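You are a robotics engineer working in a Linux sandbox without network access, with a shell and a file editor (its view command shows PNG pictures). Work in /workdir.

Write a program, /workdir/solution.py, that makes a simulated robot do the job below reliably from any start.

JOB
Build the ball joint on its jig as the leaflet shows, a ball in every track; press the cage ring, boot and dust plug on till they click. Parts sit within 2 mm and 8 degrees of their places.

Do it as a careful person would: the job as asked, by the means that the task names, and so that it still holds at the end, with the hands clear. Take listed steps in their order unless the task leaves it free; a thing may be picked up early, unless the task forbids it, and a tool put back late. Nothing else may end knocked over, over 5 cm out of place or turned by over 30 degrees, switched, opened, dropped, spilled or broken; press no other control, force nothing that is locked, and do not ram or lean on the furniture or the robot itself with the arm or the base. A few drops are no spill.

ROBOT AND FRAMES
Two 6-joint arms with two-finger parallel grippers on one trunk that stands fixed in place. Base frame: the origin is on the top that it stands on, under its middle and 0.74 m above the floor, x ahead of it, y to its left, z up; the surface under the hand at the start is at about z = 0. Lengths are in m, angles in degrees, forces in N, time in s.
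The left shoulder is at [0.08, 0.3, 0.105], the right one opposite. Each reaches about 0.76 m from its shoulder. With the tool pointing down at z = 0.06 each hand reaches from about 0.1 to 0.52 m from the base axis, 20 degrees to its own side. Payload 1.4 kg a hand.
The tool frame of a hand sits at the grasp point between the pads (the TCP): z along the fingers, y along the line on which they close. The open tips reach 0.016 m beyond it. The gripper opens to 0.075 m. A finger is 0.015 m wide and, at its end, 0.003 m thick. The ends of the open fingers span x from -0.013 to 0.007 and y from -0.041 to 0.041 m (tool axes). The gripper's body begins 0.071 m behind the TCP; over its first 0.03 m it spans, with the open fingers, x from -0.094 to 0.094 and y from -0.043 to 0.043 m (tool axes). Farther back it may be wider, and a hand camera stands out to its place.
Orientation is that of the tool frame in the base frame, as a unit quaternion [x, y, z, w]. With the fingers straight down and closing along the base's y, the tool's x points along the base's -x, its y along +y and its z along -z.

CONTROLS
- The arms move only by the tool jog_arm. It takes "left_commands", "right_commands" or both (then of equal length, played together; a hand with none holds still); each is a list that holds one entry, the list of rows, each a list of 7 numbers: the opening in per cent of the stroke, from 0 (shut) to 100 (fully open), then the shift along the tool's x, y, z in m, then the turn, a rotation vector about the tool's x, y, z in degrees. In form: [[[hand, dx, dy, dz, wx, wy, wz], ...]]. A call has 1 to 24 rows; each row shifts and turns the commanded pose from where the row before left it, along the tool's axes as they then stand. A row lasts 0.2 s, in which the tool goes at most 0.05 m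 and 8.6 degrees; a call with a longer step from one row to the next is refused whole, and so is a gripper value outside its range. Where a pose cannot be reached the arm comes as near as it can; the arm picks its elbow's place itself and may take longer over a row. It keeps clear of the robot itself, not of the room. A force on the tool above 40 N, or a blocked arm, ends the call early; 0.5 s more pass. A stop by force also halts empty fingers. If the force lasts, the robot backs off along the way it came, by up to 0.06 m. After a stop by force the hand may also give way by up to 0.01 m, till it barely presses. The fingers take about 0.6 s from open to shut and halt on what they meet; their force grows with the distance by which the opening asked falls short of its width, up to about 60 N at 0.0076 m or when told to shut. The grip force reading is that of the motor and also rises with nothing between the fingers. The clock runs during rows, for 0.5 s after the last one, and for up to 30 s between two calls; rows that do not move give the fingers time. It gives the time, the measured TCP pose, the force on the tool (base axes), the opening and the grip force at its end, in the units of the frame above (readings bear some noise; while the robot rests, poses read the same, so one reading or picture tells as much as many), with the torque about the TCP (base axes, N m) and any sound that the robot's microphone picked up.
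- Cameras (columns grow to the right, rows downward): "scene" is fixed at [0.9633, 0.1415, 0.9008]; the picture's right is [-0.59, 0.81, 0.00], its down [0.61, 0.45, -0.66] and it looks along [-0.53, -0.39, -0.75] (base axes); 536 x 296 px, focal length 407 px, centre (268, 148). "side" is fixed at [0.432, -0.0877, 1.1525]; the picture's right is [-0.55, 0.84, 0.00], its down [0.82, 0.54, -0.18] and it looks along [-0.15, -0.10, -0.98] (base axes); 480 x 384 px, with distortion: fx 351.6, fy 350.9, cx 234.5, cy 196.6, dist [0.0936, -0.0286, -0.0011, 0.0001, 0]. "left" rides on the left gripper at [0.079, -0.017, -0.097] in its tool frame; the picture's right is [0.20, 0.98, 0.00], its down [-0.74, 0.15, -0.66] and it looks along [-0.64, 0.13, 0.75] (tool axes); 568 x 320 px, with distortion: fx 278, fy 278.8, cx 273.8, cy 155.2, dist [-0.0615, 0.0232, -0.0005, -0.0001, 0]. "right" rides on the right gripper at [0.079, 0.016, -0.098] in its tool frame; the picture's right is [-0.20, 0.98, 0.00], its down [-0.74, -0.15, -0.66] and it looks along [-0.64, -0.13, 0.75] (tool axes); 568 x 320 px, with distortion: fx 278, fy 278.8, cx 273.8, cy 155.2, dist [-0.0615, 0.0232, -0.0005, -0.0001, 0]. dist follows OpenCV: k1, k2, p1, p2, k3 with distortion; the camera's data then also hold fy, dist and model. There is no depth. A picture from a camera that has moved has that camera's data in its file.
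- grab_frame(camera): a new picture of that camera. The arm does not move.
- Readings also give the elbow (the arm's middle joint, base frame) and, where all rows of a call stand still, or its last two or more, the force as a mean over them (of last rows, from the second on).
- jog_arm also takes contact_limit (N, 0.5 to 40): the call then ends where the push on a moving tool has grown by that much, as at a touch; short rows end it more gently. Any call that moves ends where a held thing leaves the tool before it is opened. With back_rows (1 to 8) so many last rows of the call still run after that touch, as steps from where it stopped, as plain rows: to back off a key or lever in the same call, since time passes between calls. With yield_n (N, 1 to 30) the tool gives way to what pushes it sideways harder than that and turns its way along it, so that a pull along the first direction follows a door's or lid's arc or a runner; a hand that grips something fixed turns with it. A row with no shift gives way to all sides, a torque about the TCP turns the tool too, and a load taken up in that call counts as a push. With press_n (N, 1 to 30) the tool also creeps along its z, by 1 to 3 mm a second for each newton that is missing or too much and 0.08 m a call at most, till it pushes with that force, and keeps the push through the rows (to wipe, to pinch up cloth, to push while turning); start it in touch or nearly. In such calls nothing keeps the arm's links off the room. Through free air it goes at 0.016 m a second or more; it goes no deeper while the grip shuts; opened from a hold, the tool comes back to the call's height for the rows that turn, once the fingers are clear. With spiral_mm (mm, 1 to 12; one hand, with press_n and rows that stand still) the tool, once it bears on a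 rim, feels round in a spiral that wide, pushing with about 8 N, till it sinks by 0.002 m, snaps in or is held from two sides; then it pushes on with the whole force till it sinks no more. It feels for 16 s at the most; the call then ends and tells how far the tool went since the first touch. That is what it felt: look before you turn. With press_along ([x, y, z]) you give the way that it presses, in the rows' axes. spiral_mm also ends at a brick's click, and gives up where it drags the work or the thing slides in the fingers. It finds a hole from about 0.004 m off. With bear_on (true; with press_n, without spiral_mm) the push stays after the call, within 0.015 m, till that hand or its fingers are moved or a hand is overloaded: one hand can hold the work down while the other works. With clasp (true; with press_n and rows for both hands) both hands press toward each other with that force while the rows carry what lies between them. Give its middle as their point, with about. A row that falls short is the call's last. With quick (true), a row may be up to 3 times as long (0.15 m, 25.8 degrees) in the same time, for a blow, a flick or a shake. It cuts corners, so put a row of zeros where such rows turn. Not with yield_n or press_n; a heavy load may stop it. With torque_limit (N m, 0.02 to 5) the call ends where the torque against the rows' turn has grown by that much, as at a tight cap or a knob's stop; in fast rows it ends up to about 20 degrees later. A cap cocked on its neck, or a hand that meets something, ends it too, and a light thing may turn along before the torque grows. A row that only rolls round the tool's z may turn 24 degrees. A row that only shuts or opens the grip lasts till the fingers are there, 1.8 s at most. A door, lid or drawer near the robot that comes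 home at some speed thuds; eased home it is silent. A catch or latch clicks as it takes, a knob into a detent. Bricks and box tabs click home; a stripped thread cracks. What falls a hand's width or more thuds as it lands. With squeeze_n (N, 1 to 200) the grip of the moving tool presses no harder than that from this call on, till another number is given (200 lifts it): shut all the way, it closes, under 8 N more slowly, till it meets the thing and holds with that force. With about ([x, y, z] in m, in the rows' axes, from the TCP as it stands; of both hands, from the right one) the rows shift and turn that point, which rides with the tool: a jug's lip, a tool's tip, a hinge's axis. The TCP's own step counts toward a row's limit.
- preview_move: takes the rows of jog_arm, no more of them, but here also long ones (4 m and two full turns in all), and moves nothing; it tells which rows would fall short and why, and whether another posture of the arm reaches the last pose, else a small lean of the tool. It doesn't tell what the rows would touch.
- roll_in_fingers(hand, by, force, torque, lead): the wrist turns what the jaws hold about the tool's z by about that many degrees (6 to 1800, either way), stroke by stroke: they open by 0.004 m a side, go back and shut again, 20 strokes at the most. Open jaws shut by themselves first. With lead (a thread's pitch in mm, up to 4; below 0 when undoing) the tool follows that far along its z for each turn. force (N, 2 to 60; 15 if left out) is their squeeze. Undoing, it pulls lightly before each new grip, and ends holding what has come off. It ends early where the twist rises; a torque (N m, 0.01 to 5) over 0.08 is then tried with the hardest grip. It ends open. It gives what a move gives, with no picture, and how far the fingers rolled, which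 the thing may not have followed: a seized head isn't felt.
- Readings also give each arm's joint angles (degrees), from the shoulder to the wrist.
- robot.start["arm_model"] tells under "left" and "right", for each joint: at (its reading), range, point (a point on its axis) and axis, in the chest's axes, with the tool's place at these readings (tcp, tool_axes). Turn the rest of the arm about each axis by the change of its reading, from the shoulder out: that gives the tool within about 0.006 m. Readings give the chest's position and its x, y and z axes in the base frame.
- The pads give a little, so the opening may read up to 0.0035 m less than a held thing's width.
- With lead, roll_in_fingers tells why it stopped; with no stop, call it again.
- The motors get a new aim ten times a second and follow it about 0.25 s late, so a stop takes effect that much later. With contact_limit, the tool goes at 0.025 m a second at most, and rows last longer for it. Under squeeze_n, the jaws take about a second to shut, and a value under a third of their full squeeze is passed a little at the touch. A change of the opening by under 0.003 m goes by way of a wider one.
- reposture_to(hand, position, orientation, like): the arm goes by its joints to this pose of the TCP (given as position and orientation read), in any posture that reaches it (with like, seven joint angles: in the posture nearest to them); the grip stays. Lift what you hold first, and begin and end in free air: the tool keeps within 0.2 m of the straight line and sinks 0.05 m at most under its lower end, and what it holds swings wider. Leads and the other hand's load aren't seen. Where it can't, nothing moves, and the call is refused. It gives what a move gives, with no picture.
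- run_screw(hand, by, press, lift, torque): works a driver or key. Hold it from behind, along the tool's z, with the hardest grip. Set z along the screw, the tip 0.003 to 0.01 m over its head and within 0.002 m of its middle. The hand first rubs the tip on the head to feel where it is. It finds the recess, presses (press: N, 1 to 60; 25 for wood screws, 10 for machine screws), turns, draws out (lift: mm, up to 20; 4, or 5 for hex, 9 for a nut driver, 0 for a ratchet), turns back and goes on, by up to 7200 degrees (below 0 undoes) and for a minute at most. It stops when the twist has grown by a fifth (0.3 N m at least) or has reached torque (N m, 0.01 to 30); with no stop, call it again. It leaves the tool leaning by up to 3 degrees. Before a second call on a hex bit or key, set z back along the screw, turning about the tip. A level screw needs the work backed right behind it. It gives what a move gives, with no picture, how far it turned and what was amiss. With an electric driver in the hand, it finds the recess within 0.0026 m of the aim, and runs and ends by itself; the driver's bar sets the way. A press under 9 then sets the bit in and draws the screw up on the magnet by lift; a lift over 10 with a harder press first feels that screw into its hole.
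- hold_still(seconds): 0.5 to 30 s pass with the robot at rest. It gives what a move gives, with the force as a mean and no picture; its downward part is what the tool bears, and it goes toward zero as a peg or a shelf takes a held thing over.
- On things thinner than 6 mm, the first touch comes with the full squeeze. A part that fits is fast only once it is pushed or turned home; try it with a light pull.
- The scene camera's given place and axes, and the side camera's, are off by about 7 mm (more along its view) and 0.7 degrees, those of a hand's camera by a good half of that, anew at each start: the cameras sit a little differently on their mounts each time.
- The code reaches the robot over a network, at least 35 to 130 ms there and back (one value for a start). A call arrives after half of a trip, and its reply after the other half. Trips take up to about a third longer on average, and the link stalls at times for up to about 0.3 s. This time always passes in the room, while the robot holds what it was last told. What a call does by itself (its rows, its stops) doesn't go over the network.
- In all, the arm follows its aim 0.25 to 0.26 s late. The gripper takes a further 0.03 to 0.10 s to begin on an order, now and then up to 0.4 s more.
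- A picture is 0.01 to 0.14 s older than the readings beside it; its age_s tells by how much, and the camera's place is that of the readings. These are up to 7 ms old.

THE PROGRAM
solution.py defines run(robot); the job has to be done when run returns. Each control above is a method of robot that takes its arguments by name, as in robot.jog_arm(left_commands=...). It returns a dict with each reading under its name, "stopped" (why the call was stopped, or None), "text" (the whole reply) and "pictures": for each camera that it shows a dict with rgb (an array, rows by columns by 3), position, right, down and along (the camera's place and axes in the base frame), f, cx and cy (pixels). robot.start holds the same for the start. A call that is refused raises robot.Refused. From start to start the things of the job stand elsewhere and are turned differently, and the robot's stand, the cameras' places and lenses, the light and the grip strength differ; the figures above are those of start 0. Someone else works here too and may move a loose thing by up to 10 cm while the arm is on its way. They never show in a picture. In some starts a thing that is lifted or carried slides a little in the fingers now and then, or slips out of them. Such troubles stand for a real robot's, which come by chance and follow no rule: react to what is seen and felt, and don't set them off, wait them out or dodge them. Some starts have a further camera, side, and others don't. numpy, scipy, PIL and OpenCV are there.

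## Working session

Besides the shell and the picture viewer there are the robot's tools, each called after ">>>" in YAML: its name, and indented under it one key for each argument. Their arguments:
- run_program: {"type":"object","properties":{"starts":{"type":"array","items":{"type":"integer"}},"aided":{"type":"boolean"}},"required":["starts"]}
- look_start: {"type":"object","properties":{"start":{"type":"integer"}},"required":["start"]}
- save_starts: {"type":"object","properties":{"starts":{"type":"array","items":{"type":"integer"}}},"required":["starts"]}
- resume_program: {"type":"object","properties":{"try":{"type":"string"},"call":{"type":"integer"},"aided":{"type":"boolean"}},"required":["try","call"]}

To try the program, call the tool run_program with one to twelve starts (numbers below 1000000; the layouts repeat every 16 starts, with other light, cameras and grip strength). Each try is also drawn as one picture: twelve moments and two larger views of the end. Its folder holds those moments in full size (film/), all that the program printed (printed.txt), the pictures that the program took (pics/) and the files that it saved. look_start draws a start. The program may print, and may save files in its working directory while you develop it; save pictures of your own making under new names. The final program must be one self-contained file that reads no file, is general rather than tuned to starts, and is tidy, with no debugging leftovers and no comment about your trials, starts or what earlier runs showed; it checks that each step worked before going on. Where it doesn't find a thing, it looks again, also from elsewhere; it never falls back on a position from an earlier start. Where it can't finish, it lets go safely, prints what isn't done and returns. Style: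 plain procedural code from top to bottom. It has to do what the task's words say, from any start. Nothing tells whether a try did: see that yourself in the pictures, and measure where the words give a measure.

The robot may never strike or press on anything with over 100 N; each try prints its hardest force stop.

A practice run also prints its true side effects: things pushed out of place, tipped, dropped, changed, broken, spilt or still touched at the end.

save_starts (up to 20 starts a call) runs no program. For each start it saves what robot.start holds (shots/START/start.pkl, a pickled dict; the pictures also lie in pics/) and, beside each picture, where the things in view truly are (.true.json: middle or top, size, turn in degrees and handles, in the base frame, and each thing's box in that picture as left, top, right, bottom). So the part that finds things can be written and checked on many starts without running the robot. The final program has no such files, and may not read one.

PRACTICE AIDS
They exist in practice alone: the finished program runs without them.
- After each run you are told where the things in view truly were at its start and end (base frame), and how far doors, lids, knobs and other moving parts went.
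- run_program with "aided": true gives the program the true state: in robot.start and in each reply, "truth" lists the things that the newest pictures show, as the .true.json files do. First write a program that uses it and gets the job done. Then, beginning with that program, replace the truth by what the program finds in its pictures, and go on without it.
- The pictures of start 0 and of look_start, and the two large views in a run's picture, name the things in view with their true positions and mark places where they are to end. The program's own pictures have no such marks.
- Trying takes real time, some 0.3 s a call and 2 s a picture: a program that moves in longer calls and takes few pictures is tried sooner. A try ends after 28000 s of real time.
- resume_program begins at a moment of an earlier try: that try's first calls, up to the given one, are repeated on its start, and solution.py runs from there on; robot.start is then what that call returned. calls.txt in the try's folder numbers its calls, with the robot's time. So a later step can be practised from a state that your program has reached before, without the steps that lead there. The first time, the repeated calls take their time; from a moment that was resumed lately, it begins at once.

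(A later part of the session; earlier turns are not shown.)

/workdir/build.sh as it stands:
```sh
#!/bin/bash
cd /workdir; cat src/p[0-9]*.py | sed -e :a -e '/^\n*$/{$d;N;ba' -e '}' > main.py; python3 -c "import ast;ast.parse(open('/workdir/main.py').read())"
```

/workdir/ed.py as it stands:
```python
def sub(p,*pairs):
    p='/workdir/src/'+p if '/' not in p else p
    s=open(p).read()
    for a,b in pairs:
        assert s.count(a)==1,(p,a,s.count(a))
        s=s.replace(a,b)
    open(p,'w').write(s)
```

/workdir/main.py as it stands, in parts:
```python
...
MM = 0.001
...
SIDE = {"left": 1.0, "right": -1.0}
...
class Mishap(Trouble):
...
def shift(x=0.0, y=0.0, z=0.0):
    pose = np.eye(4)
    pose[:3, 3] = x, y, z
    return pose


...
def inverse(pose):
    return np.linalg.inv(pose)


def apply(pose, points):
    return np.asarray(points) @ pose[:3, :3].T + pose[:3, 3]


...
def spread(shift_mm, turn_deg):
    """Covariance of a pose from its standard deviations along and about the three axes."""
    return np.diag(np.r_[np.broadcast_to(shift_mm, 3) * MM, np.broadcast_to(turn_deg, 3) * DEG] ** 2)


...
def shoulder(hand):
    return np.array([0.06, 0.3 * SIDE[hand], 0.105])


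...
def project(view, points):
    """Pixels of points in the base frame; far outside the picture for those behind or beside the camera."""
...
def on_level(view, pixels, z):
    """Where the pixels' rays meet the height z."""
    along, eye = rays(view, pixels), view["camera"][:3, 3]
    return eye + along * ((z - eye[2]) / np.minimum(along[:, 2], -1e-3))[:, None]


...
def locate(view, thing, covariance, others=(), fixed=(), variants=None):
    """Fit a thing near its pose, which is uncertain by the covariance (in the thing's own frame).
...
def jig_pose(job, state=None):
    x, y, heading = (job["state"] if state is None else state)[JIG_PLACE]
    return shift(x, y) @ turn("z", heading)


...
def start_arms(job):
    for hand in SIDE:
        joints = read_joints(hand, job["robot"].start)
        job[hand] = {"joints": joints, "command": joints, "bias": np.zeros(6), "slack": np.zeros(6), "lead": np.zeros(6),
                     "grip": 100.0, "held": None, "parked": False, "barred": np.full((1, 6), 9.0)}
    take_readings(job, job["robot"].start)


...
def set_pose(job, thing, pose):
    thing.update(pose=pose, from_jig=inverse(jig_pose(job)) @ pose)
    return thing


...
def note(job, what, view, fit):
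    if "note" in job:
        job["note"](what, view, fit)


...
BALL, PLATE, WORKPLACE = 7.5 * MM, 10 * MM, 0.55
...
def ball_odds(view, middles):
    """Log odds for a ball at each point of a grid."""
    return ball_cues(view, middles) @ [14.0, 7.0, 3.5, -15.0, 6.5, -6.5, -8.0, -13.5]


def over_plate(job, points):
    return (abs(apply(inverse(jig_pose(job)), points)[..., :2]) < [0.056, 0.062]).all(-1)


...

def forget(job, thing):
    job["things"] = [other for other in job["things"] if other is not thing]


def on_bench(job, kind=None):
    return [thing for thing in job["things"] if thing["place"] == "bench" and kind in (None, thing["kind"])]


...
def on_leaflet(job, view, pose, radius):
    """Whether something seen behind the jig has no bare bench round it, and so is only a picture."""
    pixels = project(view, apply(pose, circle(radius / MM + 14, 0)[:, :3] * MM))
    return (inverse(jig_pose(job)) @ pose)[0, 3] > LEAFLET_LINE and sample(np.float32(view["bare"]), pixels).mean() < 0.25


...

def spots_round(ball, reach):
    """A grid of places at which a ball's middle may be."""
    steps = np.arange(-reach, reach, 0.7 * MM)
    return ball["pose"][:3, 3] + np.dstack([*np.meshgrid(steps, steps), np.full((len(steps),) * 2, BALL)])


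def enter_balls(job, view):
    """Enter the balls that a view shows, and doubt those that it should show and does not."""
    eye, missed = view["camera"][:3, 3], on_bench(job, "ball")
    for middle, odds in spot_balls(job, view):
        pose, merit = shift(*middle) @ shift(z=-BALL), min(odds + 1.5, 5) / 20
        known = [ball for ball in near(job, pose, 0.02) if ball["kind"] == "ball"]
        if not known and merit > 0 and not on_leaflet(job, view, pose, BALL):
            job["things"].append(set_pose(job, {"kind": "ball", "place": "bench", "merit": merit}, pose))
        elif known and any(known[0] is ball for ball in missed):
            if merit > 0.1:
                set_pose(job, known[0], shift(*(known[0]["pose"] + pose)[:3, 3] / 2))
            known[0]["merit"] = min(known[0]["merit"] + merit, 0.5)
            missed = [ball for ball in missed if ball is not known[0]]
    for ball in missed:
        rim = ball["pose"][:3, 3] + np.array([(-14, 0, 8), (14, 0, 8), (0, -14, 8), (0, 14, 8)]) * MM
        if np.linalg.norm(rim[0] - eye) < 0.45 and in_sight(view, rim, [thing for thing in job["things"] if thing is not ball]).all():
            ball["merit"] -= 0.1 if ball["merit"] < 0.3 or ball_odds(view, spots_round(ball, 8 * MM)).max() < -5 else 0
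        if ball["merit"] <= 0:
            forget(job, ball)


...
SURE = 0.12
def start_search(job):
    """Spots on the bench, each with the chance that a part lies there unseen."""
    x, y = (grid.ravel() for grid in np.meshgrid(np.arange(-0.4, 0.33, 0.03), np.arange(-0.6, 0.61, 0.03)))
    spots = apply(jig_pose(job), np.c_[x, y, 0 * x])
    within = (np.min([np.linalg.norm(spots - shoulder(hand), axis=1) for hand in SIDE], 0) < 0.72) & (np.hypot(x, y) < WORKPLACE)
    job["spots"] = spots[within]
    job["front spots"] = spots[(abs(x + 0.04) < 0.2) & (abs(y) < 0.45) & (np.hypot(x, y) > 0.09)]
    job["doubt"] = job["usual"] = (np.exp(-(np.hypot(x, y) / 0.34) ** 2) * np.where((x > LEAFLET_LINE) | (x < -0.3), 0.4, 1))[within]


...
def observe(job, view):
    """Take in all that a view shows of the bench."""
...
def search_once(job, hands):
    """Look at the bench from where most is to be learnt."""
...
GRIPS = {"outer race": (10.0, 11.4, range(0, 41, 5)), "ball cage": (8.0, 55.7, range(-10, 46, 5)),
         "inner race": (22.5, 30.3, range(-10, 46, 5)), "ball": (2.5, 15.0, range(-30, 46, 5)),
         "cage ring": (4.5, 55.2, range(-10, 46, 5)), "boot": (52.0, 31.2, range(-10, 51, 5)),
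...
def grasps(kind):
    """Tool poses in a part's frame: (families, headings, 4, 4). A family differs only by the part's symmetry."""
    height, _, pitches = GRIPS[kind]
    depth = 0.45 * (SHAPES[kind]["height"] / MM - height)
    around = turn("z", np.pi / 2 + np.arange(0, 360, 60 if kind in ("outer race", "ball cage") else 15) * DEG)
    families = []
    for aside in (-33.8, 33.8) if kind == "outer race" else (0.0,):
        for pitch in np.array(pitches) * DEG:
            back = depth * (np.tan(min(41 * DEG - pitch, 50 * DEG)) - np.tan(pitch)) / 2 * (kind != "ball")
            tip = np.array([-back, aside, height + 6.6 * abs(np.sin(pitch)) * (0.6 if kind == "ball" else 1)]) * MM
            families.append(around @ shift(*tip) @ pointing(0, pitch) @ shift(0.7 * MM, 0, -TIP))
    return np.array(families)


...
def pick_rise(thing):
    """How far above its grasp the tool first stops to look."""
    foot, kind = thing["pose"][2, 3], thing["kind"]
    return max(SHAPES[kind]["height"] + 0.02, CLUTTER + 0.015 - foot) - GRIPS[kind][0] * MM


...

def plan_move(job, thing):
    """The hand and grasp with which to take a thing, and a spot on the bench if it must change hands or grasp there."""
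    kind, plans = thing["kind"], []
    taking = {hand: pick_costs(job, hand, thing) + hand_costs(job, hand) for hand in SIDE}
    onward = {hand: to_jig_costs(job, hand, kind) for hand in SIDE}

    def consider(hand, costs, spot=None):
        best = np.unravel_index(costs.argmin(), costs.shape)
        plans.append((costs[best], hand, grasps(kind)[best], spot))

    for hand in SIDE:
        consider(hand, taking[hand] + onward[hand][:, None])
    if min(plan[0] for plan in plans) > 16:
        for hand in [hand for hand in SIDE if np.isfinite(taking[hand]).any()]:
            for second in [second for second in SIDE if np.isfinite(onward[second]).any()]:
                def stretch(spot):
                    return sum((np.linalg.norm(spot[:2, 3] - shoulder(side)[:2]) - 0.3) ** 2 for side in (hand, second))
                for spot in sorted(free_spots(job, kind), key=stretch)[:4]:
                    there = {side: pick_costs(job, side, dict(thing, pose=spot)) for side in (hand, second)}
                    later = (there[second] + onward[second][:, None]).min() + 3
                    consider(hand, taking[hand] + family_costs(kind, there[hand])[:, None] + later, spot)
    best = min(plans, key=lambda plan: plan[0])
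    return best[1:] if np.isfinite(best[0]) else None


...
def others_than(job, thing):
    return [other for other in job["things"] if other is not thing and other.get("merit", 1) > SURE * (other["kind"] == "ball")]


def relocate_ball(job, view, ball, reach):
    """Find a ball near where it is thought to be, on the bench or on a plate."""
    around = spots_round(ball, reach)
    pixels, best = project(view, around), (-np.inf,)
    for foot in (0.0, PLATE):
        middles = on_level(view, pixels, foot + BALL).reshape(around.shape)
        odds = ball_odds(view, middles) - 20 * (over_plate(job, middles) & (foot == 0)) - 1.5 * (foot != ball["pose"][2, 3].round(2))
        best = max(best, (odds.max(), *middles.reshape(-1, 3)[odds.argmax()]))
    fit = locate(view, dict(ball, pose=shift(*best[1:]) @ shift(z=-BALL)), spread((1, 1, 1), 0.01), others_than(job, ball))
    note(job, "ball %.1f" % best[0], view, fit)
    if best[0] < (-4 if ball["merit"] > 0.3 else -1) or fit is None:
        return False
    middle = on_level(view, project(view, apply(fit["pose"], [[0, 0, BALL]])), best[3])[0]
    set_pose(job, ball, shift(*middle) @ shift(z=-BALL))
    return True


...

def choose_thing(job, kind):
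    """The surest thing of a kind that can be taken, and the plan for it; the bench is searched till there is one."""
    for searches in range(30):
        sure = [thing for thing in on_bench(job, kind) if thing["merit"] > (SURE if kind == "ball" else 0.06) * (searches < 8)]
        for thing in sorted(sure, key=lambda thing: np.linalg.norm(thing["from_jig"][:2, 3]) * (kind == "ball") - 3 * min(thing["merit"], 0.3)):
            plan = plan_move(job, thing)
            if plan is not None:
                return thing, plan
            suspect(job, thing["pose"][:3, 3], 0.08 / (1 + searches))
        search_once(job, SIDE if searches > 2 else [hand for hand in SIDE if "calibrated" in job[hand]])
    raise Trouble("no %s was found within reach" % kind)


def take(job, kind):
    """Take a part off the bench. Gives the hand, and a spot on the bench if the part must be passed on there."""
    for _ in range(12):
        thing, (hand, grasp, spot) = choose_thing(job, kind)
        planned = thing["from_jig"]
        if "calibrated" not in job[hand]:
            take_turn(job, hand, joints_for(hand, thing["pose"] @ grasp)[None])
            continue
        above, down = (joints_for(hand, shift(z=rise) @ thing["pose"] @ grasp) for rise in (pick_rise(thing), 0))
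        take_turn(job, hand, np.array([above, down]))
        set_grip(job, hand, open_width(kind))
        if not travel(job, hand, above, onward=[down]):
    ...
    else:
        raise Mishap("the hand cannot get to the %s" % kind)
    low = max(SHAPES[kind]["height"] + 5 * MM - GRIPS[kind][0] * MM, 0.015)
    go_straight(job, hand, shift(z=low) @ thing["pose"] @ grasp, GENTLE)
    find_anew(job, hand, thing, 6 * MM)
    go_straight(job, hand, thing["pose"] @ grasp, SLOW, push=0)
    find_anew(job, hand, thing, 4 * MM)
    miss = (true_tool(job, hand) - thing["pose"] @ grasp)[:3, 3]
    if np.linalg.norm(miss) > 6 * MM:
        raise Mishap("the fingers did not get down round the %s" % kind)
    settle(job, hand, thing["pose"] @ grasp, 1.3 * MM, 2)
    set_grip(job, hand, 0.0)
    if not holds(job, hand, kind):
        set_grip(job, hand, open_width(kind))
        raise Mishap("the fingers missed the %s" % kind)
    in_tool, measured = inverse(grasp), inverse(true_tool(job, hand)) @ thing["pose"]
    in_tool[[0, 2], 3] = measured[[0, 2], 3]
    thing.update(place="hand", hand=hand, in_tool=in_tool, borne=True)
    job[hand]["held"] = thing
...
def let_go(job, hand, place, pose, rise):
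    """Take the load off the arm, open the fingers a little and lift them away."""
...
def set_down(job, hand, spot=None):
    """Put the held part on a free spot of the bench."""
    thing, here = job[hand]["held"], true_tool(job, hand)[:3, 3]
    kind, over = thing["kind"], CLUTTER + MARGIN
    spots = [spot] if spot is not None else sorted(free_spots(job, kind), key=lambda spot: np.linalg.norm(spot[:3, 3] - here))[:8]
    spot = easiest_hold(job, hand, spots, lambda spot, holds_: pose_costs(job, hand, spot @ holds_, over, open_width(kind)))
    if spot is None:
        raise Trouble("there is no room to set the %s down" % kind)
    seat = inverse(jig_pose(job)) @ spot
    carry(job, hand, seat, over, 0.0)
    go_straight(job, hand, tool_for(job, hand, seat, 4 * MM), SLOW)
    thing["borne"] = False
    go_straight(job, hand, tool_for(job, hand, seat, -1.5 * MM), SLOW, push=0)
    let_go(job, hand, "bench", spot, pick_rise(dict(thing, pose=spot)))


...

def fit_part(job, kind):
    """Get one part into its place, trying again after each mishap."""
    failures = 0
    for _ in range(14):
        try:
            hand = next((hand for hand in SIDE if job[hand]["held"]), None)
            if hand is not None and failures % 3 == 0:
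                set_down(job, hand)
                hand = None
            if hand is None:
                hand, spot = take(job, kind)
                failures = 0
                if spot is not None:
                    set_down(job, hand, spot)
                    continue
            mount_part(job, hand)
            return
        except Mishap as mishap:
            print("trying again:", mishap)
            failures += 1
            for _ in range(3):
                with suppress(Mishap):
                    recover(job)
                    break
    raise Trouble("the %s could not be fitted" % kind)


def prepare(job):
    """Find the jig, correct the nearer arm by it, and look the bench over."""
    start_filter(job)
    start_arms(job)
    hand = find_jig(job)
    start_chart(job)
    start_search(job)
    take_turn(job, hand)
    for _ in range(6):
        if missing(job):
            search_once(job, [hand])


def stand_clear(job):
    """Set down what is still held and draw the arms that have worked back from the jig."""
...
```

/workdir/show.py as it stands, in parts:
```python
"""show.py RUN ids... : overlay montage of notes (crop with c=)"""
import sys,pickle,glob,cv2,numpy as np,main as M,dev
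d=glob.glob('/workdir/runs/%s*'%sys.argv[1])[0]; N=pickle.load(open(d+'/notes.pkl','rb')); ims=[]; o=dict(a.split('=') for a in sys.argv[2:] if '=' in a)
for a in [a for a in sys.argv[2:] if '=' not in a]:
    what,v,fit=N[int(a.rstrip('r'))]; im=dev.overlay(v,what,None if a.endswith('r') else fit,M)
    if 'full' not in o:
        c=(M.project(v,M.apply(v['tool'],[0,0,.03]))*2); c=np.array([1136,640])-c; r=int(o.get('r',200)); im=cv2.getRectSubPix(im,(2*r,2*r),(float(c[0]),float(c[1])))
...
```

```bash
cd /workdir; awk '/SNAP 265/{n=1} n' runs/017_start0/out.txt | grep -v observe | cut -c1-150 | head -24;  grep SNAP runs/017_start0/out.txt | tr '\n' ' '; echo; awk '/SNAP 214/{n=1} n' runs/017_start14/out.txt | cut -c1-170 | grep -v " jig "| head -44
```

```text
SNAP 265 ball clock None
271 #103 ball 2.3 0.35 37 [ 641.09 -127.47   -0.33] y0.0 t0.0 TRUE c [ 637. -135.    8.] d [ 4.09  7.53 -0.83] yaw -29.0 tilt 0
273 #104 ball 2.7 0.30 37 [ 641.74 -126.56   -1.79] y-0.0 t0.0 TRUE c [ 637. -135.    8.] d [ 4.74  8.44 -2.29] yaw -29.0 tilt 0
275 #105 ball 1.6 0.23 37 [ 638.29 -126.06   -0.88] y0.0 t0.0 TRUE c [ 637. -135.    8.] d [ 1.29  8.94 -1.38] yaw -29.0 tilt 0
trying again: the fingers missed the ball
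284 #106 ball 2.1 0.37 37 [ 644.89 -103.85   -0.58] y0.0 t0.0 TRUE c [ 640. -111.    8.] d [ 4.89  7.15 -1.08] yaw 23.0 tilt 105
288 #107 ball 2.7 0.28 37 [ 645.1  -104.41   -0.55] y0.0 t0.0 TRUE c [ 640. -111.    8.] d [ 5.1   6.59 -1.05] yaw 23.0 tilt 105
290 #108 ball 3.1 0.29 37 [ 640.74 -105.76   -1.89] y-0.0 t0.0 TRUE c [ 640. -111.    8.] d [ 0.74  5.24 -2.39] yaw 23.0 tilt 105
292 #109 ball -0.6 0.32 37 [ 643.26 -105.19    0.41] y-0.0 t0.0 TRUE c [ 640. -111.    8.] d [ 3.26  5.81 -0.09] yaw 23.0 tilt 105
trying again: the fingers did not get down round the ball
298 #110 ball 2.0 0.25 37 [ 646.72 -105.59   -1.26] y-0.0 t0.0 TRUE c [ 640. -111.    8.] d [ 6.72  5.41 -1.76] yaw 23.0 tilt 105
300 #111 ball 3.1 0.26 37 [ 641.15 -106.72   -1.91] y-0.0 t0.0 TRUE c [ 640. -111.    8.] d [ 1.15  4.28 -2.41] yaw 23.0 tilt 105
302 #112 ball 0.4 0.22 37 [ 640.92 -106.14    0.21] y0.0 t0.0 TRUE c [ 640. -111.    8.] d [ 0.92  4.86 -0.29] yaw 23.0 tilt 105
trying again: the fingers missed the ball
312 #113 ball -6.4 0.03 37 [663.44 -91.64   0.39] y-0.0 t0.0 TRUE c [642. -44.   8.] d [ 21.44 -47.64  -0.11] yaw -20.0 tilt 61
trying again: the ball is not where it was seen
318 #115 ball 0.7 0.18 32 [651.62 -37.59  -0.33] y-0.0 t0.0 TRUE c [642. -44.   8.] d [ 9.62  6.41 -0.83] yaw -20.0 tilt 61
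320 #116 ball 0.5 0.24 37 [644.41 -36.91  -1.1 ] y0.0 t0.0 TRUE c [642. -44.   8.] d [ 2.41  7.09 -1.6 ] yaw -20.0 tilt 61
322 #117 ball -0.3 0.53 37 [648.82 -34.93  -0.3 ] y0.0 t0.0 TRUE c [642. -44.   8.] d [ 6.82  9.07 -0.8 ] yaw -20.0 tilt 61
trying again: the fingers missed the ball
332 #118 ball -5.5 0.13 37 [668.03 -25.46   0.59] y0.0 t0.0 TRUE c [823. -61.   8.] d [-154.97   35.54    0.09] yaw 11.0 tilt 87
trying again: the ball is not where it was seen
374 #128 ball -2.8 0.24 37 [545.84  20.43  -0.3 ] y-0.0 t0.0 TRUE c [823. -61.   8.] d [-277.16   81.43   -0.8 ] yaw 11.0 tilt 87
trying again: the ball is not where it was seen
SNAP 26 outer race clock None SNAP 57 ball cage clock None SNAP 92 inner race clock None SNAP 125 ball clock None SNAP 150 ball clock None SNAP 177 ball clock None SNAP 205 ball clock None SNAP 236 ball clock None SNAP 265 ball clock None 
SNAP 214 ball clock None
218 #91 ball 0.6 0.28 37 [ 420.33 -352.96   -0.29] y-0.0 t0.0 TRUE c [ 429. -347.   18.] d [ -8.67  -5.96 -10.79] yaw -8.0 tilt 0
220 #92 ball 5.1 0.53 37 [ 423.25 -352.4    -0.73] y0.0 t0.0 TRUE c [ 429. -347.   18.] d [ -5.75  -5.4  -11.23] yaw -8.0 tilt 0
222 #93 ball 4.9 0.56 37 [ 422.01 -352.99    2.02] y0.0 t0.0 TRUE c [ 429. -347.   17.] d [-6.99 -5.99 -7.48] yaw -8.0 tilt 0
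trying again: the fingers did not get down round the ball
228 #94 ball 1.8 0.34 37 [ 424.38 -355.05   -1.07] y0.0 t0.0 TRUE c [ 429. -347.   18.] d [ -4.62  -8.05 -11.57] yaw -8.0 tilt 0
230 #95 ball 5.0 0.66 37 [ 421.17 -354.08    7.4 ] y-0.0 t0.0 TRUE c [ 429. -347.   18.] d [-7.83 -7.08 -3.1 ] yaw -8.0 tilt 0
232 #96 ball 6.7 0.69 37 [ 421.87 -353.54    7.02] y0.0 t0.0 TRUE c [ 429. -347.   18.] d [-7.13 -6.54 -3.48] yaw -8.0 tilt 0
236 #97 held ball 0.00 0 [ 419.75 -353.27   22.59] y0.3 t1.0 TRUE c [ 429. -347.   30.] d [-9.12 -6.29  0.09] yaw -8.0 tilt 1
240 #98 held ball 0.00 0 [ 234.89 -200.42   72.03] y14.5 t0.4 TRUE c [ 242. -194.   79.] d [-7.13 -6.47  0.53] yaw 21.0 tilt 5
244 #100 held ball 0.00 0 [ 233.62 -199.93   48.69] y14.3 t0.3 TRUE c [ 241. -194.   56.] d [-7.35 -5.92  0.19] yaw 21.0 tilt 5
244  off [ 0.02  0.61 49.15] -0.4 tilt 0.1 
249 #103 mounted ball 0.48 26 [ 234.14 -200.44   35.65] y14.7 t0.1 TRUE c [ 241. -194.   36.] d [-6.85 -6.45  7.15] yaw 21.0 tilt 21
249     seated [0.41 0.14 7.65] 0.0 tilt 0.1 
SNAP 249 ball clock None
253 #104 observe ring292,-49:0.24 plug347,-224:0.22 b186,-221:0.50 b414,-356:0.01 b-160,81:0.02 b-148,139:0.00 b577,-374:0.04 b575,-394:0.03 b538,-369:0.00 b220,-248:0.02
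259 #105 observe ring292,-49:0.24 plug347,-224:0.22 b185,-221:0.50 b414,-356:0.01 b-160,81:0.02 b-148,139:0.00 b577,-374:0.04 b575,-394:0.03 b538,-369:0.00 boot164,-357:0
263 #106 observe ring292,-49:0.24 plug347,-224:0.22 b185,-219:0.50 b414,-356:0.01 b-160,81:0.02 b-148,139:0.00 b577,-374:0.04 b575,-394:0.03 b538,-369:0.00 boot164,-357:0
267 #107 observe ring292,-49:0.24 plug347,-224:0.22 b185,-218:0.50 b414,-356:0.01 b-160,81:0.02 b-148,139:0.00 b577,-374:0.04 b575,-394:0.03 b538,-369:0.00 boot164,-357:0
275 #108 observe ring292,-49:0.24 plug347,-224:0.22 b186,-220:0.50 b414,-356:0.01 b-160,81:0.02 b-148,139:0.00 b577,-374:0.04 b575,-394:0.03 b538,-369:0.00 boot164,-357:0
279 #109 observe ring292,-49:0.24 plug347,-224:0.22 b185,-220:0.50 b414,-356:0.01 b-160,81:0.02 b-148,139:0.00 b577,-374:0.04 b575,-394:0.03 b538,-369:0.00 boot164,-357:0
283 #110 observe ring292,-49:0.24 plug347,-224:0.22 b185,-219:0.50 b414,-356:0.01 b-160,81:0.02 b-148,139:0.00 b577,-374:0.04 b575,-394:0.03 b538,-369:0.00 boot164,-357:0
287 #111 observe ring292,-49:0.24 plug347,-224:0.22 b184,-218:0.50 b414,-356:0.01 b-160,81:0.02 b-148,139:0.00 b577,-374:0.04 b575,-394:0.03 b538,-369:0.00 boot164,-357:0
291 #112 observe ring292,-49:0.24 plug347,-224:0.22 b184,-217:0.50 b414,-356:0.01 b-160,81:0.02 b-148,139:0.00 b577,-374:0.04 b575,-394:0.03 b538,-369:0.00 boot164,-357:0
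296 #113 ball -2.4 0.25 37 [ 311.4  -372.52    1.43] y0.0 t0.0 TRUE c [ 191. -214.   18.] d [ 120.4  -158.52   -9.07] yaw -17.0 tilt 0
296 #114 observe ring292,-49:0.24 plug347,-224:0.22 b184,-217:0.50 b414,-356:-0.01 b-160,81:0.02 b-148,139:0.00 b577,-374:0.04 b575,-394:0.03 b538,-369:0.00 boot164,-357:
trying again: the ball is not where it was seen
301 #115 observe ring292,-49:0.24 b184,-219:0.50 b-160,81:0.02 b-148,139:0.00 b577,-374:0.04 b575,-394:0.03 b538,-369:0.00 boot164,-357:0.23 b464,136:0.01 plug347,-220:0.
305 #116 observe ring292,-49:0.24 b183,-219:0.50 b-160,81:0.02 b-148,139:0.00 b577,-374:0.04 b575,-394:0.03 b538,-369:0.00 boot164,-357:0.23 b464,136:0.01 b486,-484:0.01 
309 #117 observe ring292,-49:0.24 b183,-219:0.50 b-160,81:0.02 b-148,139:0.00 b577,-374:0.04 b575,-394:0.03 b538,-369:0.00 boot164,-357:0.23 b464,136:0.01 b486,-484:0.01 
313 #118 observe ring292,-49:0.24 b182,-220:0.50 b-160,81:0.02 b-148,139:0.00 b577,-374:0.03 b575,-394:0.04 boot164,-357:0.23 b464,136:0.01 b486,-484:0.01 plug343,-221:0.
317 #119 observe ring292,-49:0.24 b184,-219:0.50 b-160,81:0.02 b-148,139:0.00 b577,-374:0.03 b575,-394:0.04 boot164,-357:0.23 b464,136:0.01 b486,-484:0.01 plug347,-219:0.
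321 #120 observe ring292,-49:0.24 b184,-219:0.50 b-160,81:0.02 b-148,139:0.00 b577,-374:0.03 b575,-394:0.04 boot164,-357:0.23 b464,136:0.01 b486,-484:0.01 plug347,-219:0.
325 #121 observe ring292,-49:0.24 b185,-218:0.50 b-160,81:0.02 b-148,139:0.00 b577,-374:0.03 b575,-394:0.04 boot164,-357:0.23 b464,136:0.01 b486,-484:0.01 plug347,-219:0.
329 #122 observe ring292,-49:0.24 b185,-218:0.50 b-160,81:0.02 b-148,139:0.00 b577,-374:0.03 b575,-394:0.04 boot164,-357:0.23 b464,136:0.01 b486,-484:0.01 plug347,-219:0.
333 #123 ball -7.1 0.11 37 [ 575.04 -400.29    0.22] y0.0 t0.0 TRUE c [ 248. -168.   36.] d [ 327.04 -232.29  -28.28] yaw -28.0 tilt 23
333 #124 observe ring292,-49:0.24 b185,-218:0.50 b-160,81:0.02 b-148,139:0.00 boot164,-357:0.23 b464,136:0.01 b486,-484:0.01 plug347,-219:0.26 
trying again: the ball is not where it was seen
338 #125 observe ring292,-49:0.24 b185,-218:0.50 b-160,81:0.02 b-148,139:0.00 boot164,-357:0.23 b464,136:0.01 b486,-484:0.01 plug347,-219:0.26 
342 #126 observe ring292,-49:0.24 b185,-218:0.50 b-160,81:0.02 b-148,139:0.00 boot164,-357:0.23 b464,136:0.01 b486,-484:0.01 plug342,-220:0.26 
346 #127 observe ring292,-49:0.24 b185,-218:0.50 b-160,81:0.02 b-148,139:0.00 boot164,-357:0.23 b464,136:0.01 b486,-484:0.01 plug343,-220:0.28 b168,-206:0.01 
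350 #128 observe ring292,-49:0.24 b184,-220:0.50 b-160,81:0.02 b-148,139:0.00 boot164,-357:0.23 b464,136:0.01 b486,-484:0.01 plug343,-220:0.28 b576,-397:0.03 
354 #129 observe ring292,-49:0.24 b185,-220:0.50 b-160,81:0.02 b-148,139:0.00 boot164,-357:0.23 b464,136:0.01 plug343,-220:0.28 b576,-397:0.07 b533,-440:0.04 
358 #130 observe ring292,-49:0.24 b184,-220:0.50 b-160,81:0.02 b-148,139:0.00 boot164,-357:0.23 b464,136:0.01 plug343,-220:0.28 b533,-440:0.04 
```

```bash
cd /workdir; awk '/SNAP 115/{n=1} n' runs/017_start6/out.txt | sed 's/ring[-0-9,:.]* //; s/plug[-0-9,:.]* //; s/boot[-0-9,:.]* //' | cut -c1-150 | grep -v " jig \|held\|seated\|off \|mounted"| head -36; awk '/SNAP 330/{n=1} n' runs/017_start3/out.txt | cut -c1-150 | grep -v " jig \|observe" | head; python3 show.py 017_start14 91 92 93 94 r=170 s=280; cp tmp/m1.png tmp/a.png;  python3 show.py 017_start0 103 104 105 109 r=170 s=280; python3 -c "
import cv2,numpy as np
cv2.imwrite('tmp/m1.png',np.vstack([cv2.imread('tmp/a.png'),cv2.imread('tmp/m1.png')]))"
```

```text
SNAP 115 ball clock None
119 #52 ball -2.7 0.48 20 [292.24 120.93   9.47] y-0.0 t0.0 TRUE c [306. 120.  18.] d [-13.76   0.93  -1.03] yaw 9.0 tilt 0
121 #53 ball -6.0 0.49 15 [291.11 121.41   9.97] y-0.0 t0.0 TRUE c [306. 120.  18.] d [-14.89   1.41  -0.53] yaw 9.0 tilt 0
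121 #54 observe b368,109:0.50 b217,187:0.50 b317,200:0.50 plug297,392:0.21 b394,-158:0.25 b105,126:0.25 b295,-27:-0.00 
trying again: the ball is not where it was seen
129 #55 ball 3.6 0.63 37 [220.2  187.18   8.81] y-0.0 t0.0 TRUE c [231. 188.  18.] d [-10.8   -0.82  -1.69] yaw 9.0 tilt 0
131 #56 ball 3.3 0.52 33 [221.08 187.12   8.03] y-0.0 t0.0 TRUE c [231. 188.  18.] d [-9.92 -0.88 -2.47] yaw 9.0 tilt 0
133 #57 ball 0.5 0.52 37 [218.61 187.89   9.96] y-0.0 t0.0 TRUE c [231. 188.  18.] d [-12.39  -0.11  -0.54] yaw 9.0 tilt 0
SNAP 151 ball clock None
156 #65 ball 0.3 0.49 27 [315.68 200.46   8.45] y0.0 t0.0 TRUE c [330. 200.  18.] d [-14.32   0.46  -2.05] yaw 16.0 tilt 0
158 #66 ball -1.7 0.61 22 [315.47 200.54   8.48] y0.0 t0.0 TRUE c [330. 200.  18.] d [-14.53   0.54  -2.02] yaw 16.0 tilt 0
160 #67 ball -5.6 0.48 17 [314.68 199.73   9.79] y-0.0 t0.0 TRUE c [330. 200.  18.] d [-15.32  -0.27  -0.71] yaw 16.0 tilt 0
160 #68 observe b368,109:0.50 plug297,392:0.21 b394,-158:0.25 b105,126:0.25 
trying again: the ball is not where it was seen
168 #69 ball 4.4 0.30 37 [367.52 108.09  -0.41] y-0.0 t0.0 TRUE c [382. 108.   8.] d [-14.48   0.09  -0.91] yaw 14.0 tilt 0
170 #70 ball 5.9 0.53 37 [368.96 107.21  -3.04] y0.0 t0.0 TRUE c [382. 108.   8.] d [-13.04  -0.79  -3.54] yaw 14.0 tilt 0
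172 #71 ball 9.1 0.68 37 [368.38 107.95  -2.55] y-0.0 t0.0 TRUE c [382. 108.   8.] d [-13.62  -0.05  -3.05] yaw 14.0 tilt 0
SNAP 188 ball clock None
194 #79 ball 6.5 0.61 37 [105.26 125.22  -2.68] y0.0 t0.0 TRUE c [118. 128.   8.] d [-12.74  -2.78  -3.18] yaw -17.0 tilt 0
196 #80 ball 9.8 0.74 37 [104.55 125.24  -2.05] y0.0 t0.0 TRUE c [118. 128.   8.] d [-13.45  -2.76  -2.55] yaw -17.0 tilt 0
198 #81 ball 9.5 0.71 37 [103.94 125.53  -1.28] y0.0 t0.0 TRUE c [118. 128.   8.] d [-14.06  -2.47  -1.78] yaw -17.0 tilt 0
SNAP 217 ball clock None
229 #89 ball 5.6 0.47 37 [ 403.36 -171.69   -0.28] y0.0 t0.0 TRUE c [ 411. -165.    8.] d [-7.64 -6.69 -0.78] yaw 29.0 tilt 0
233 #90 ball 5.5 0.42 37 [ 400.47 -169.58    0.35] y0.0 t0.0 TRUE c [ 411. -165.    8.] d [-10.53  -4.58  -0.15] yaw 29.0 tilt 0
235 #91 ball 4.2 0.38 37 [ 402.7  -177.4    -2.62] y0.0 t0.0 TRUE c [ 411. -165.    8.] d [ -8.3  -12.4   -3.12] yaw 29.0 tilt 0
237 #92 ball 5.7 0.61 37 [ 400.54 -172.9    -0.13] y0.0 t0.0 TRUE c [ 411. -165.    8.] d [-10.46  -7.9   -0.63] yaw 29.0 tilt 0
SNAP 256 ball clock None
260 #100 observe plug297,392:0.21 b294,119:0.13 
264 #101 ball 3.9 0.69 37 [293.13 119.38   7.1 ] y0.0 t0.0 TRUE c [306. 120.  18.] d [-12.87  -0.62  -3.4 ] yaw 9.0 tilt 0
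266 #102 ball 3.0 0.60 36 [292.48 119.21   7.62] y-0.0 t0.0 TRUE c [306. 120.  18.] d [-13.52  -0.79  -2.88] yaw 9.0 tilt 0
268 #103 ball -0.4 0.52 29 [292.   119.98   8.8 ] y0.0 t0.0 TRUE c [306. 120.  18.] d [-14.    -0.02  -1.7 ] yaw 9.0 tilt 0
SNAP 284 ball clock None
288 #111 observe plug297,392:0.21 
292 #112 observe plug297,392:0.21 b317,200:0.18 b219,195:0.07 
297 #113 ball -0.2 0.53 27 [315.4  201.52   8.41] y0.0 t0.0 TRUE c [330. 200.  18.] d [-14.6    1.52  -2.09] yaw 16.0 tilt 0
299 #114 ball -1.0 0.61 23 [316.17 201.46   8.25] y0.0 t0.0 TRUE c [330. 200.  18.] d [-13.83   1.46  -2.25] yaw 16.0 tilt 0
SNAP 330 dust plug clock None
338 #139 dust plug 0.67 90 [104.16 393.43   1.43] y0.1 t1.5 TRUE c [119. 389.  15.] d [-15.21   4.55   0.93] yaw -30.0 tilt 0
340 #140 dust plug 0.65 90 [101.71 393.07  -0.09] y-0.1 t1.1 TRUE c [119. 389.  15.] d [-17.51   3.91  -0.59] yaw -30.0 tilt 0
trying again: the left arm was stopped (out of reach)
trying again: the hand cannot get to the dust plug
385 #141 dust plug 0.71 97 [101.05 392.62   1.85] y-0.1 t1.4 TRUE c [119. 389.  15.] d [-18.21   3.84   1.35] yaw -30.0 tilt 0
387 #142 dust plug 0.68 86 [ 99.49 393.05   1.61] y-0.2 t0.9 TRUE c [119. 389.  15.] d [-19.67   4.21   1.1 ] yaw -30.0 tilt 0
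389 #143 dust plug 0.65 74 [ 98.53 393.11   1.17] y0.2 t1.1 TRUE c [119. 389.  15.] d [-20.76   4.07   0.66] yaw -30.0 tilt 0
392 #144 held dust plug 0.67 49 [ 98.61 392.95  15.64] y0.1 t1.7 TRUE c [118. 390.  30.] d [-19.81   2.89   0.14] yaw -30.0 tilt 1
406 #145 dust plug 0.71 92 [348.82 263.98  -1.06] y15.1 t1.1 TRUE c [364. 258.  15.] d [-15.46   5.91  -1.56] yaw -15.0 tilt 0
```

View /workdir/tmp/m1.png

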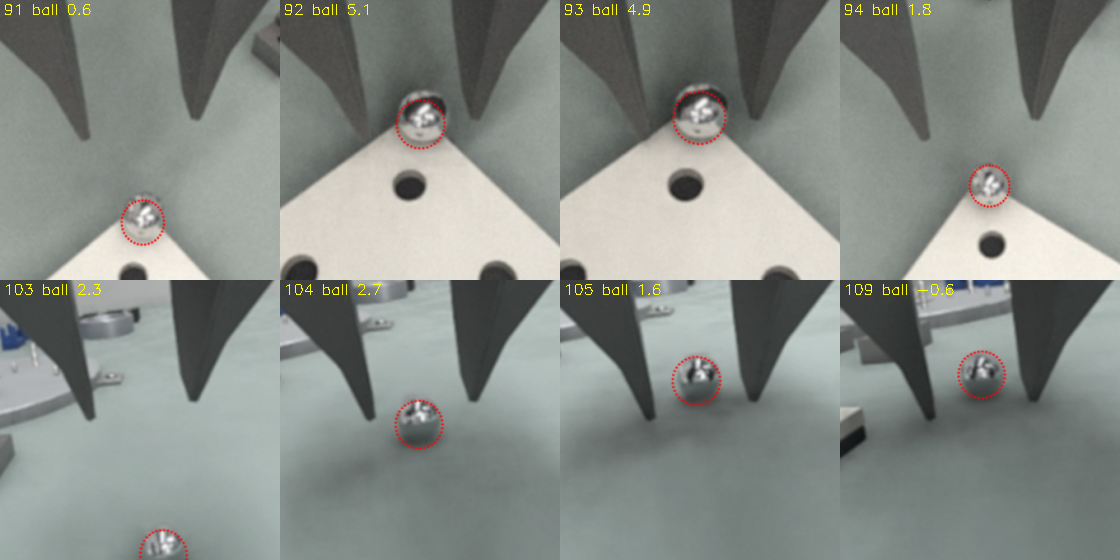

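```bash
cd /workdir
python3 - <<'E'
from ed import sub
sub('p10_grasp.py',
('"ball": (2.5, 15.0','"ball": (1.2, 15.0'),
(' / 2 * (kind != "ball")\n',' / 2\n'),
('height + 6.6 * abs(np.sin(pitch)) * (0.6 if kind == "ball" else 1)])','height + 6.6 * abs(np.sin(pitch))])'),
('def plan_move(job, thing):','def plan_move(job, thing, aside=False):'),
('''    for hand in SIDE:
        consider(hand, taking[hand] + onward[hand][:, None])
''','''    for hand in SIDE:
        consider(hand, taking[hand] + onward[hand][:, None] + (np.inf if aside else 0))
'''),
('''                    return sum((np.linalg.norm(spot[:2, 3] - shoulder(side)[:2]) - 0.3) ** 2 for side in (hand, second))
''','''                    reaches = [np.linalg.norm(spot[:2, 3] - shoulder(side)[:2]) - 0.3 for side in (hand, second)]
                    return np.dot(reaches, reaches) + 0.1 * np.sum((spot - jig_pose(job))[:2, 3] ** 2)
'''))
sub('p09_survey.py',
('''def spots_round(ball, reach):''','''def line_of_sight(job, view, point):
    """The eye and the direction to a point, in the jig's frame."""
    eye, point = apply(inverse(jig_pose(job)), [view["camera"][:3, 3], point])
    return eye, (point - eye) / np.linalg.norm(point - eye)


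def meeting_point(sights, foot, sureness):
    """The middle of a ball that best suits lines of sight and the height of its foot, and by how much it misses them."""
    eyes, ways = np.array(sights).transpose(1, 0, 2)
    across = np.eye(3) - ways[:, :, None] * ways[:, None]
    rows, targets = np.vstack([*across, [0, 0, sureness]]), np.r_[(across @ eyes[..., None]).ravel(), (foot + BALL) * sureness]
    middle = np.linalg.lstsq(rows, targets, rcond=None)[0]
    return middle, np.linalg.norm(rows @ middle - targets)


def add_sight(job, ball, sight):
    """Place a ball by its latest lines of sight, on the bench or on a plate, whichever suits them."""
    sights = ball.get("sights", [])[-5:] + [sight]
    if min(meeting_point(sights, foot, 9)[1] for foot in (0, PLATE)) > 3.5 * MM * np.sqrt(len(sights)):
        sights = [sight]
    (low, low_miss), (high, high_miss) = (meeting_point(sights, foot, 9) for foot in (0, PLATE))
    raised_up = over_plate(job, apply(jig_pose(job), high)) or low_miss > 1.5 * high_miss + 2 * MM
    ball.update(sights=sights, foot=PLATE * raised_up)
    return set_pose(job, ball, shift(*apply(jig_pose(job), high if raised_up else low)) @ shift(z=-BALL))


def spots_round(ball, reach):'''),
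('''        if not known and merit > 0 and not on_leaflet(job, view, pose, BALL):
            job["things"].append(set_pose(job, {"kind": "ball", "place": "bench", "merit": merit}, pose))
''','''        if any(np.linalg.norm((jig_pose(job) @ decoy - pose)[:2, 3]) < 0.015 for decoy in job["decoys"]):
            merit -= SURE
        if not known and merit > 0 and not on_leaflet(job, view, pose, BALL):
            job["things"].append(add_sight(job, {"kind": "ball", "place": "bench", "merit": merit}, line_of_sight(job, view, middle)))
'''),
('''                set_pose(job, known[0], shift(*(known[0]["pose"] + pose)[:3, 3] / 2))
''','''                add_sight(job, known[0], line_of_sight(job, view, middle))
'''),
('''    job["spots"] = spots[within]
''','''    job["spots"], job["decoys"] = spots[within], []
'''))
sub('p11_take.py',
('''    """Find a ball near where it is thought to be, on the bench or on a plate."""
    around = spots_round(ball, reach)
    pixels, best = project(view, around), (-np.inf,)
    for foot in (0.0, PLATE):
        middles = on_level(view, pixels, foot + BALL).reshape(around.shape)
        odds = ball_odds(view, middles) - 20 * (over_plate(job, middles) & (foot == 0)) - 1.5 * (foot != ball["pose"][2, 3].round(2))
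        best = max(best, (odds.max(), *middles.reshape(-1, 3)[odds.argmax()]))
    fit = locate(view, dict(ball, pose=shift(*best[1:]) @ shift(z=-BALL)), spread((1, 1, 1), 0.01), others_than(job, ball))
    note(job, "ball %.1f" % best[0], view, fit)
    if best[0] < (-4 if ball["merit"] > 0.3 else -1) or fit is None:
        return False
    middle = on_level(view, project(view, apply(fit["pose"], [[0, 0, BALL]])), best[3])[0]
    set_pose(job, ball, shift(*middle) @ shift(z=-BALL))
    return True
''','''    """Find a ball near where it is thought to be. The views of one approach together tell how far away it is."""
    around = spots_round(ball, reach)
    around = np.vstack([around, around + [0, 0, reach / 2], around - [0, 0, reach / 2]])
    odds = ball_odds(view, around)
    found = shift(*around.reshape(-1, 3)[odds.argmax()]) @ shift(z=-BALL)
    fit = locate(view, dict(ball, pose=found), spread((1, 1, 1), 0.01), others_than(job, ball))
    note(job, "ball %.1f" % odds.max(), view, fit)
    close = reach < 0.01
    if fit is None or odds.max() + 8 * fit["score"] < (-3 if close else 0 if ball["merit"] > 0.3 else 2):
        return False
    sight = line_of_sight(job, view, apply(fit["pose"], [0, 0, BALL]))
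    ball["approach"] = ball["approach"] + [sight] if close else [sight]
    if not close:
        add_sight(job, ball, sight)
    set_pose(job, ball, shift(*apply(jig_pose(job), meeting_point(ball["approach"], ball["foot"], 0.35)[0])) @ shift(z=-BALL))
    note(job, "   ball at %s foot %.0f sights %d" % (ball["pose"][:3, 3] / MM, ball["foot"] / MM, len(ball["sights"])), None, None)
    return True
'''),
('''        forget(job, thing)
        observe(job, view)
''','''        forget(job, thing)
        job["decoys"].append(thing["from_jig"])
        observe(job, view)
'''),
('def choose_thing(job, kind):','def choose_thing(job, kind, aside):'),
('''(SURE if kind == "ball" else 0.06) * (searches < 8)]
''','''(SURE if kind == "ball" else 0.06) / (1 + searches // 6)]
        if aside:
            sure = on_plate(job)
'''),
('plan = plan_move(job, thing)\n','plan = plan_move(job, thing, aside)\n'),
('''        search_once(job, SIDE if searches''','''        if aside and (searches > 2 or not sure):
            break
        search_once(job, SIDE if searches'''),
('def take(job, kind):','def take(job, kind, aside=False):'),
('= choose_thing(job, kind)','= choose_thing(job, kind, aside)'),
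('''def choose_thing(''','''def on_plate(job):
    return [ball for ball in on_bench(job, "ball") if ball["merit"] > SURE and over_plate(job, ball["pose"][:3, 3])]


def choose_thing('''),
('''    if np.linalg.norm(miss) > 6 * MM:
''','''    if np.linalg.norm(miss) > 6 * MM:
        thing["sights"] = []
'''))
sub('p12_place.py',
('''    let_go(job, hand, "bench", spot, pick_rise(dict(thing, pose=spot)))
''','''    thing.update(sights=[], merit=0.5)
    let_go(job, hand, "bench", spot, pick_rise(dict(thing, pose=spot)))
'''))
sub('p13_job.py',
('''def fit_part(job, kind):
    """Get one part into its place, trying again after each mishap."""
''','''def fit_part(job, kind, aside=False):
    """Get one part into its place, or only aside, trying again after each mishap."""
'''),
('''            if hand is not None and failures % 3 == 0:
                set_down(job, hand)
                hand = None
            if hand is None:
                hand, spot = take(job, kind)
''','''            if hand is not None and (aside or failures % 3 == 0):
                set_down(job, hand)
                hand = None
            if aside and not on_plate(job):
                return
            if hand is None:
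                hand, spot = take(job, kind, aside)
'''),
('''    """Find the jig, correct the nearer arm by it, and look the bench over."""''','''    """Find the jig, correct the nearer arm by it, look the bench over, and take balls off the jig's plate."""'''),
('''            search_once(job, [hand])
''','''            search_once(job, [hand])
    with suppress(Trouble):
        fit_part(job, "ball", aside=True)
'''))
E
./build.sh; grep -n "thing\[\"sights\"\] = \[\]" -B3 -A3 main.py
```

```text
1847-    find_anew(job, hand, thing, 4 * MM)
1848-    miss = (true_tool(job, hand) - thing["pose"] @ grasp)[:3, 3]
1849-    if np.linalg.norm(miss) > 6 * MM:
1850:        thing["sights"] = []
1851-        raise Mishap("the fingers did not get down round the %s" % kind)
1852-    settle(job, hand, thing["pose"] @ grasp, 1.3 * MM, 2)
1853-    set_grip(job, hand, 0.0)
```

```bash
cd /workdir; python3 - <<'E'
from ed import sub
sub('p11_take.py',('''        thing["sights"] = []
''','''        thing["raised"] = miss[2] > 5 * MM
'''))
sub('p09_survey.py',('raised_up = over_plate(job, apply(jig_pose(job), high)) or low_miss','raised_up = ball.get("raised") or over_plate(job, apply(jig_pose(job), high)) or low_miss'))
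sub('p12_place.py',('thing.update(sights=[], merit=0.5)','thing.update(sights=[], raised=False, merit=0.5)'))
E
./build.sh; rm -rf runs/015_*/pics runs/009*/pics
```

```text
(no output)
```

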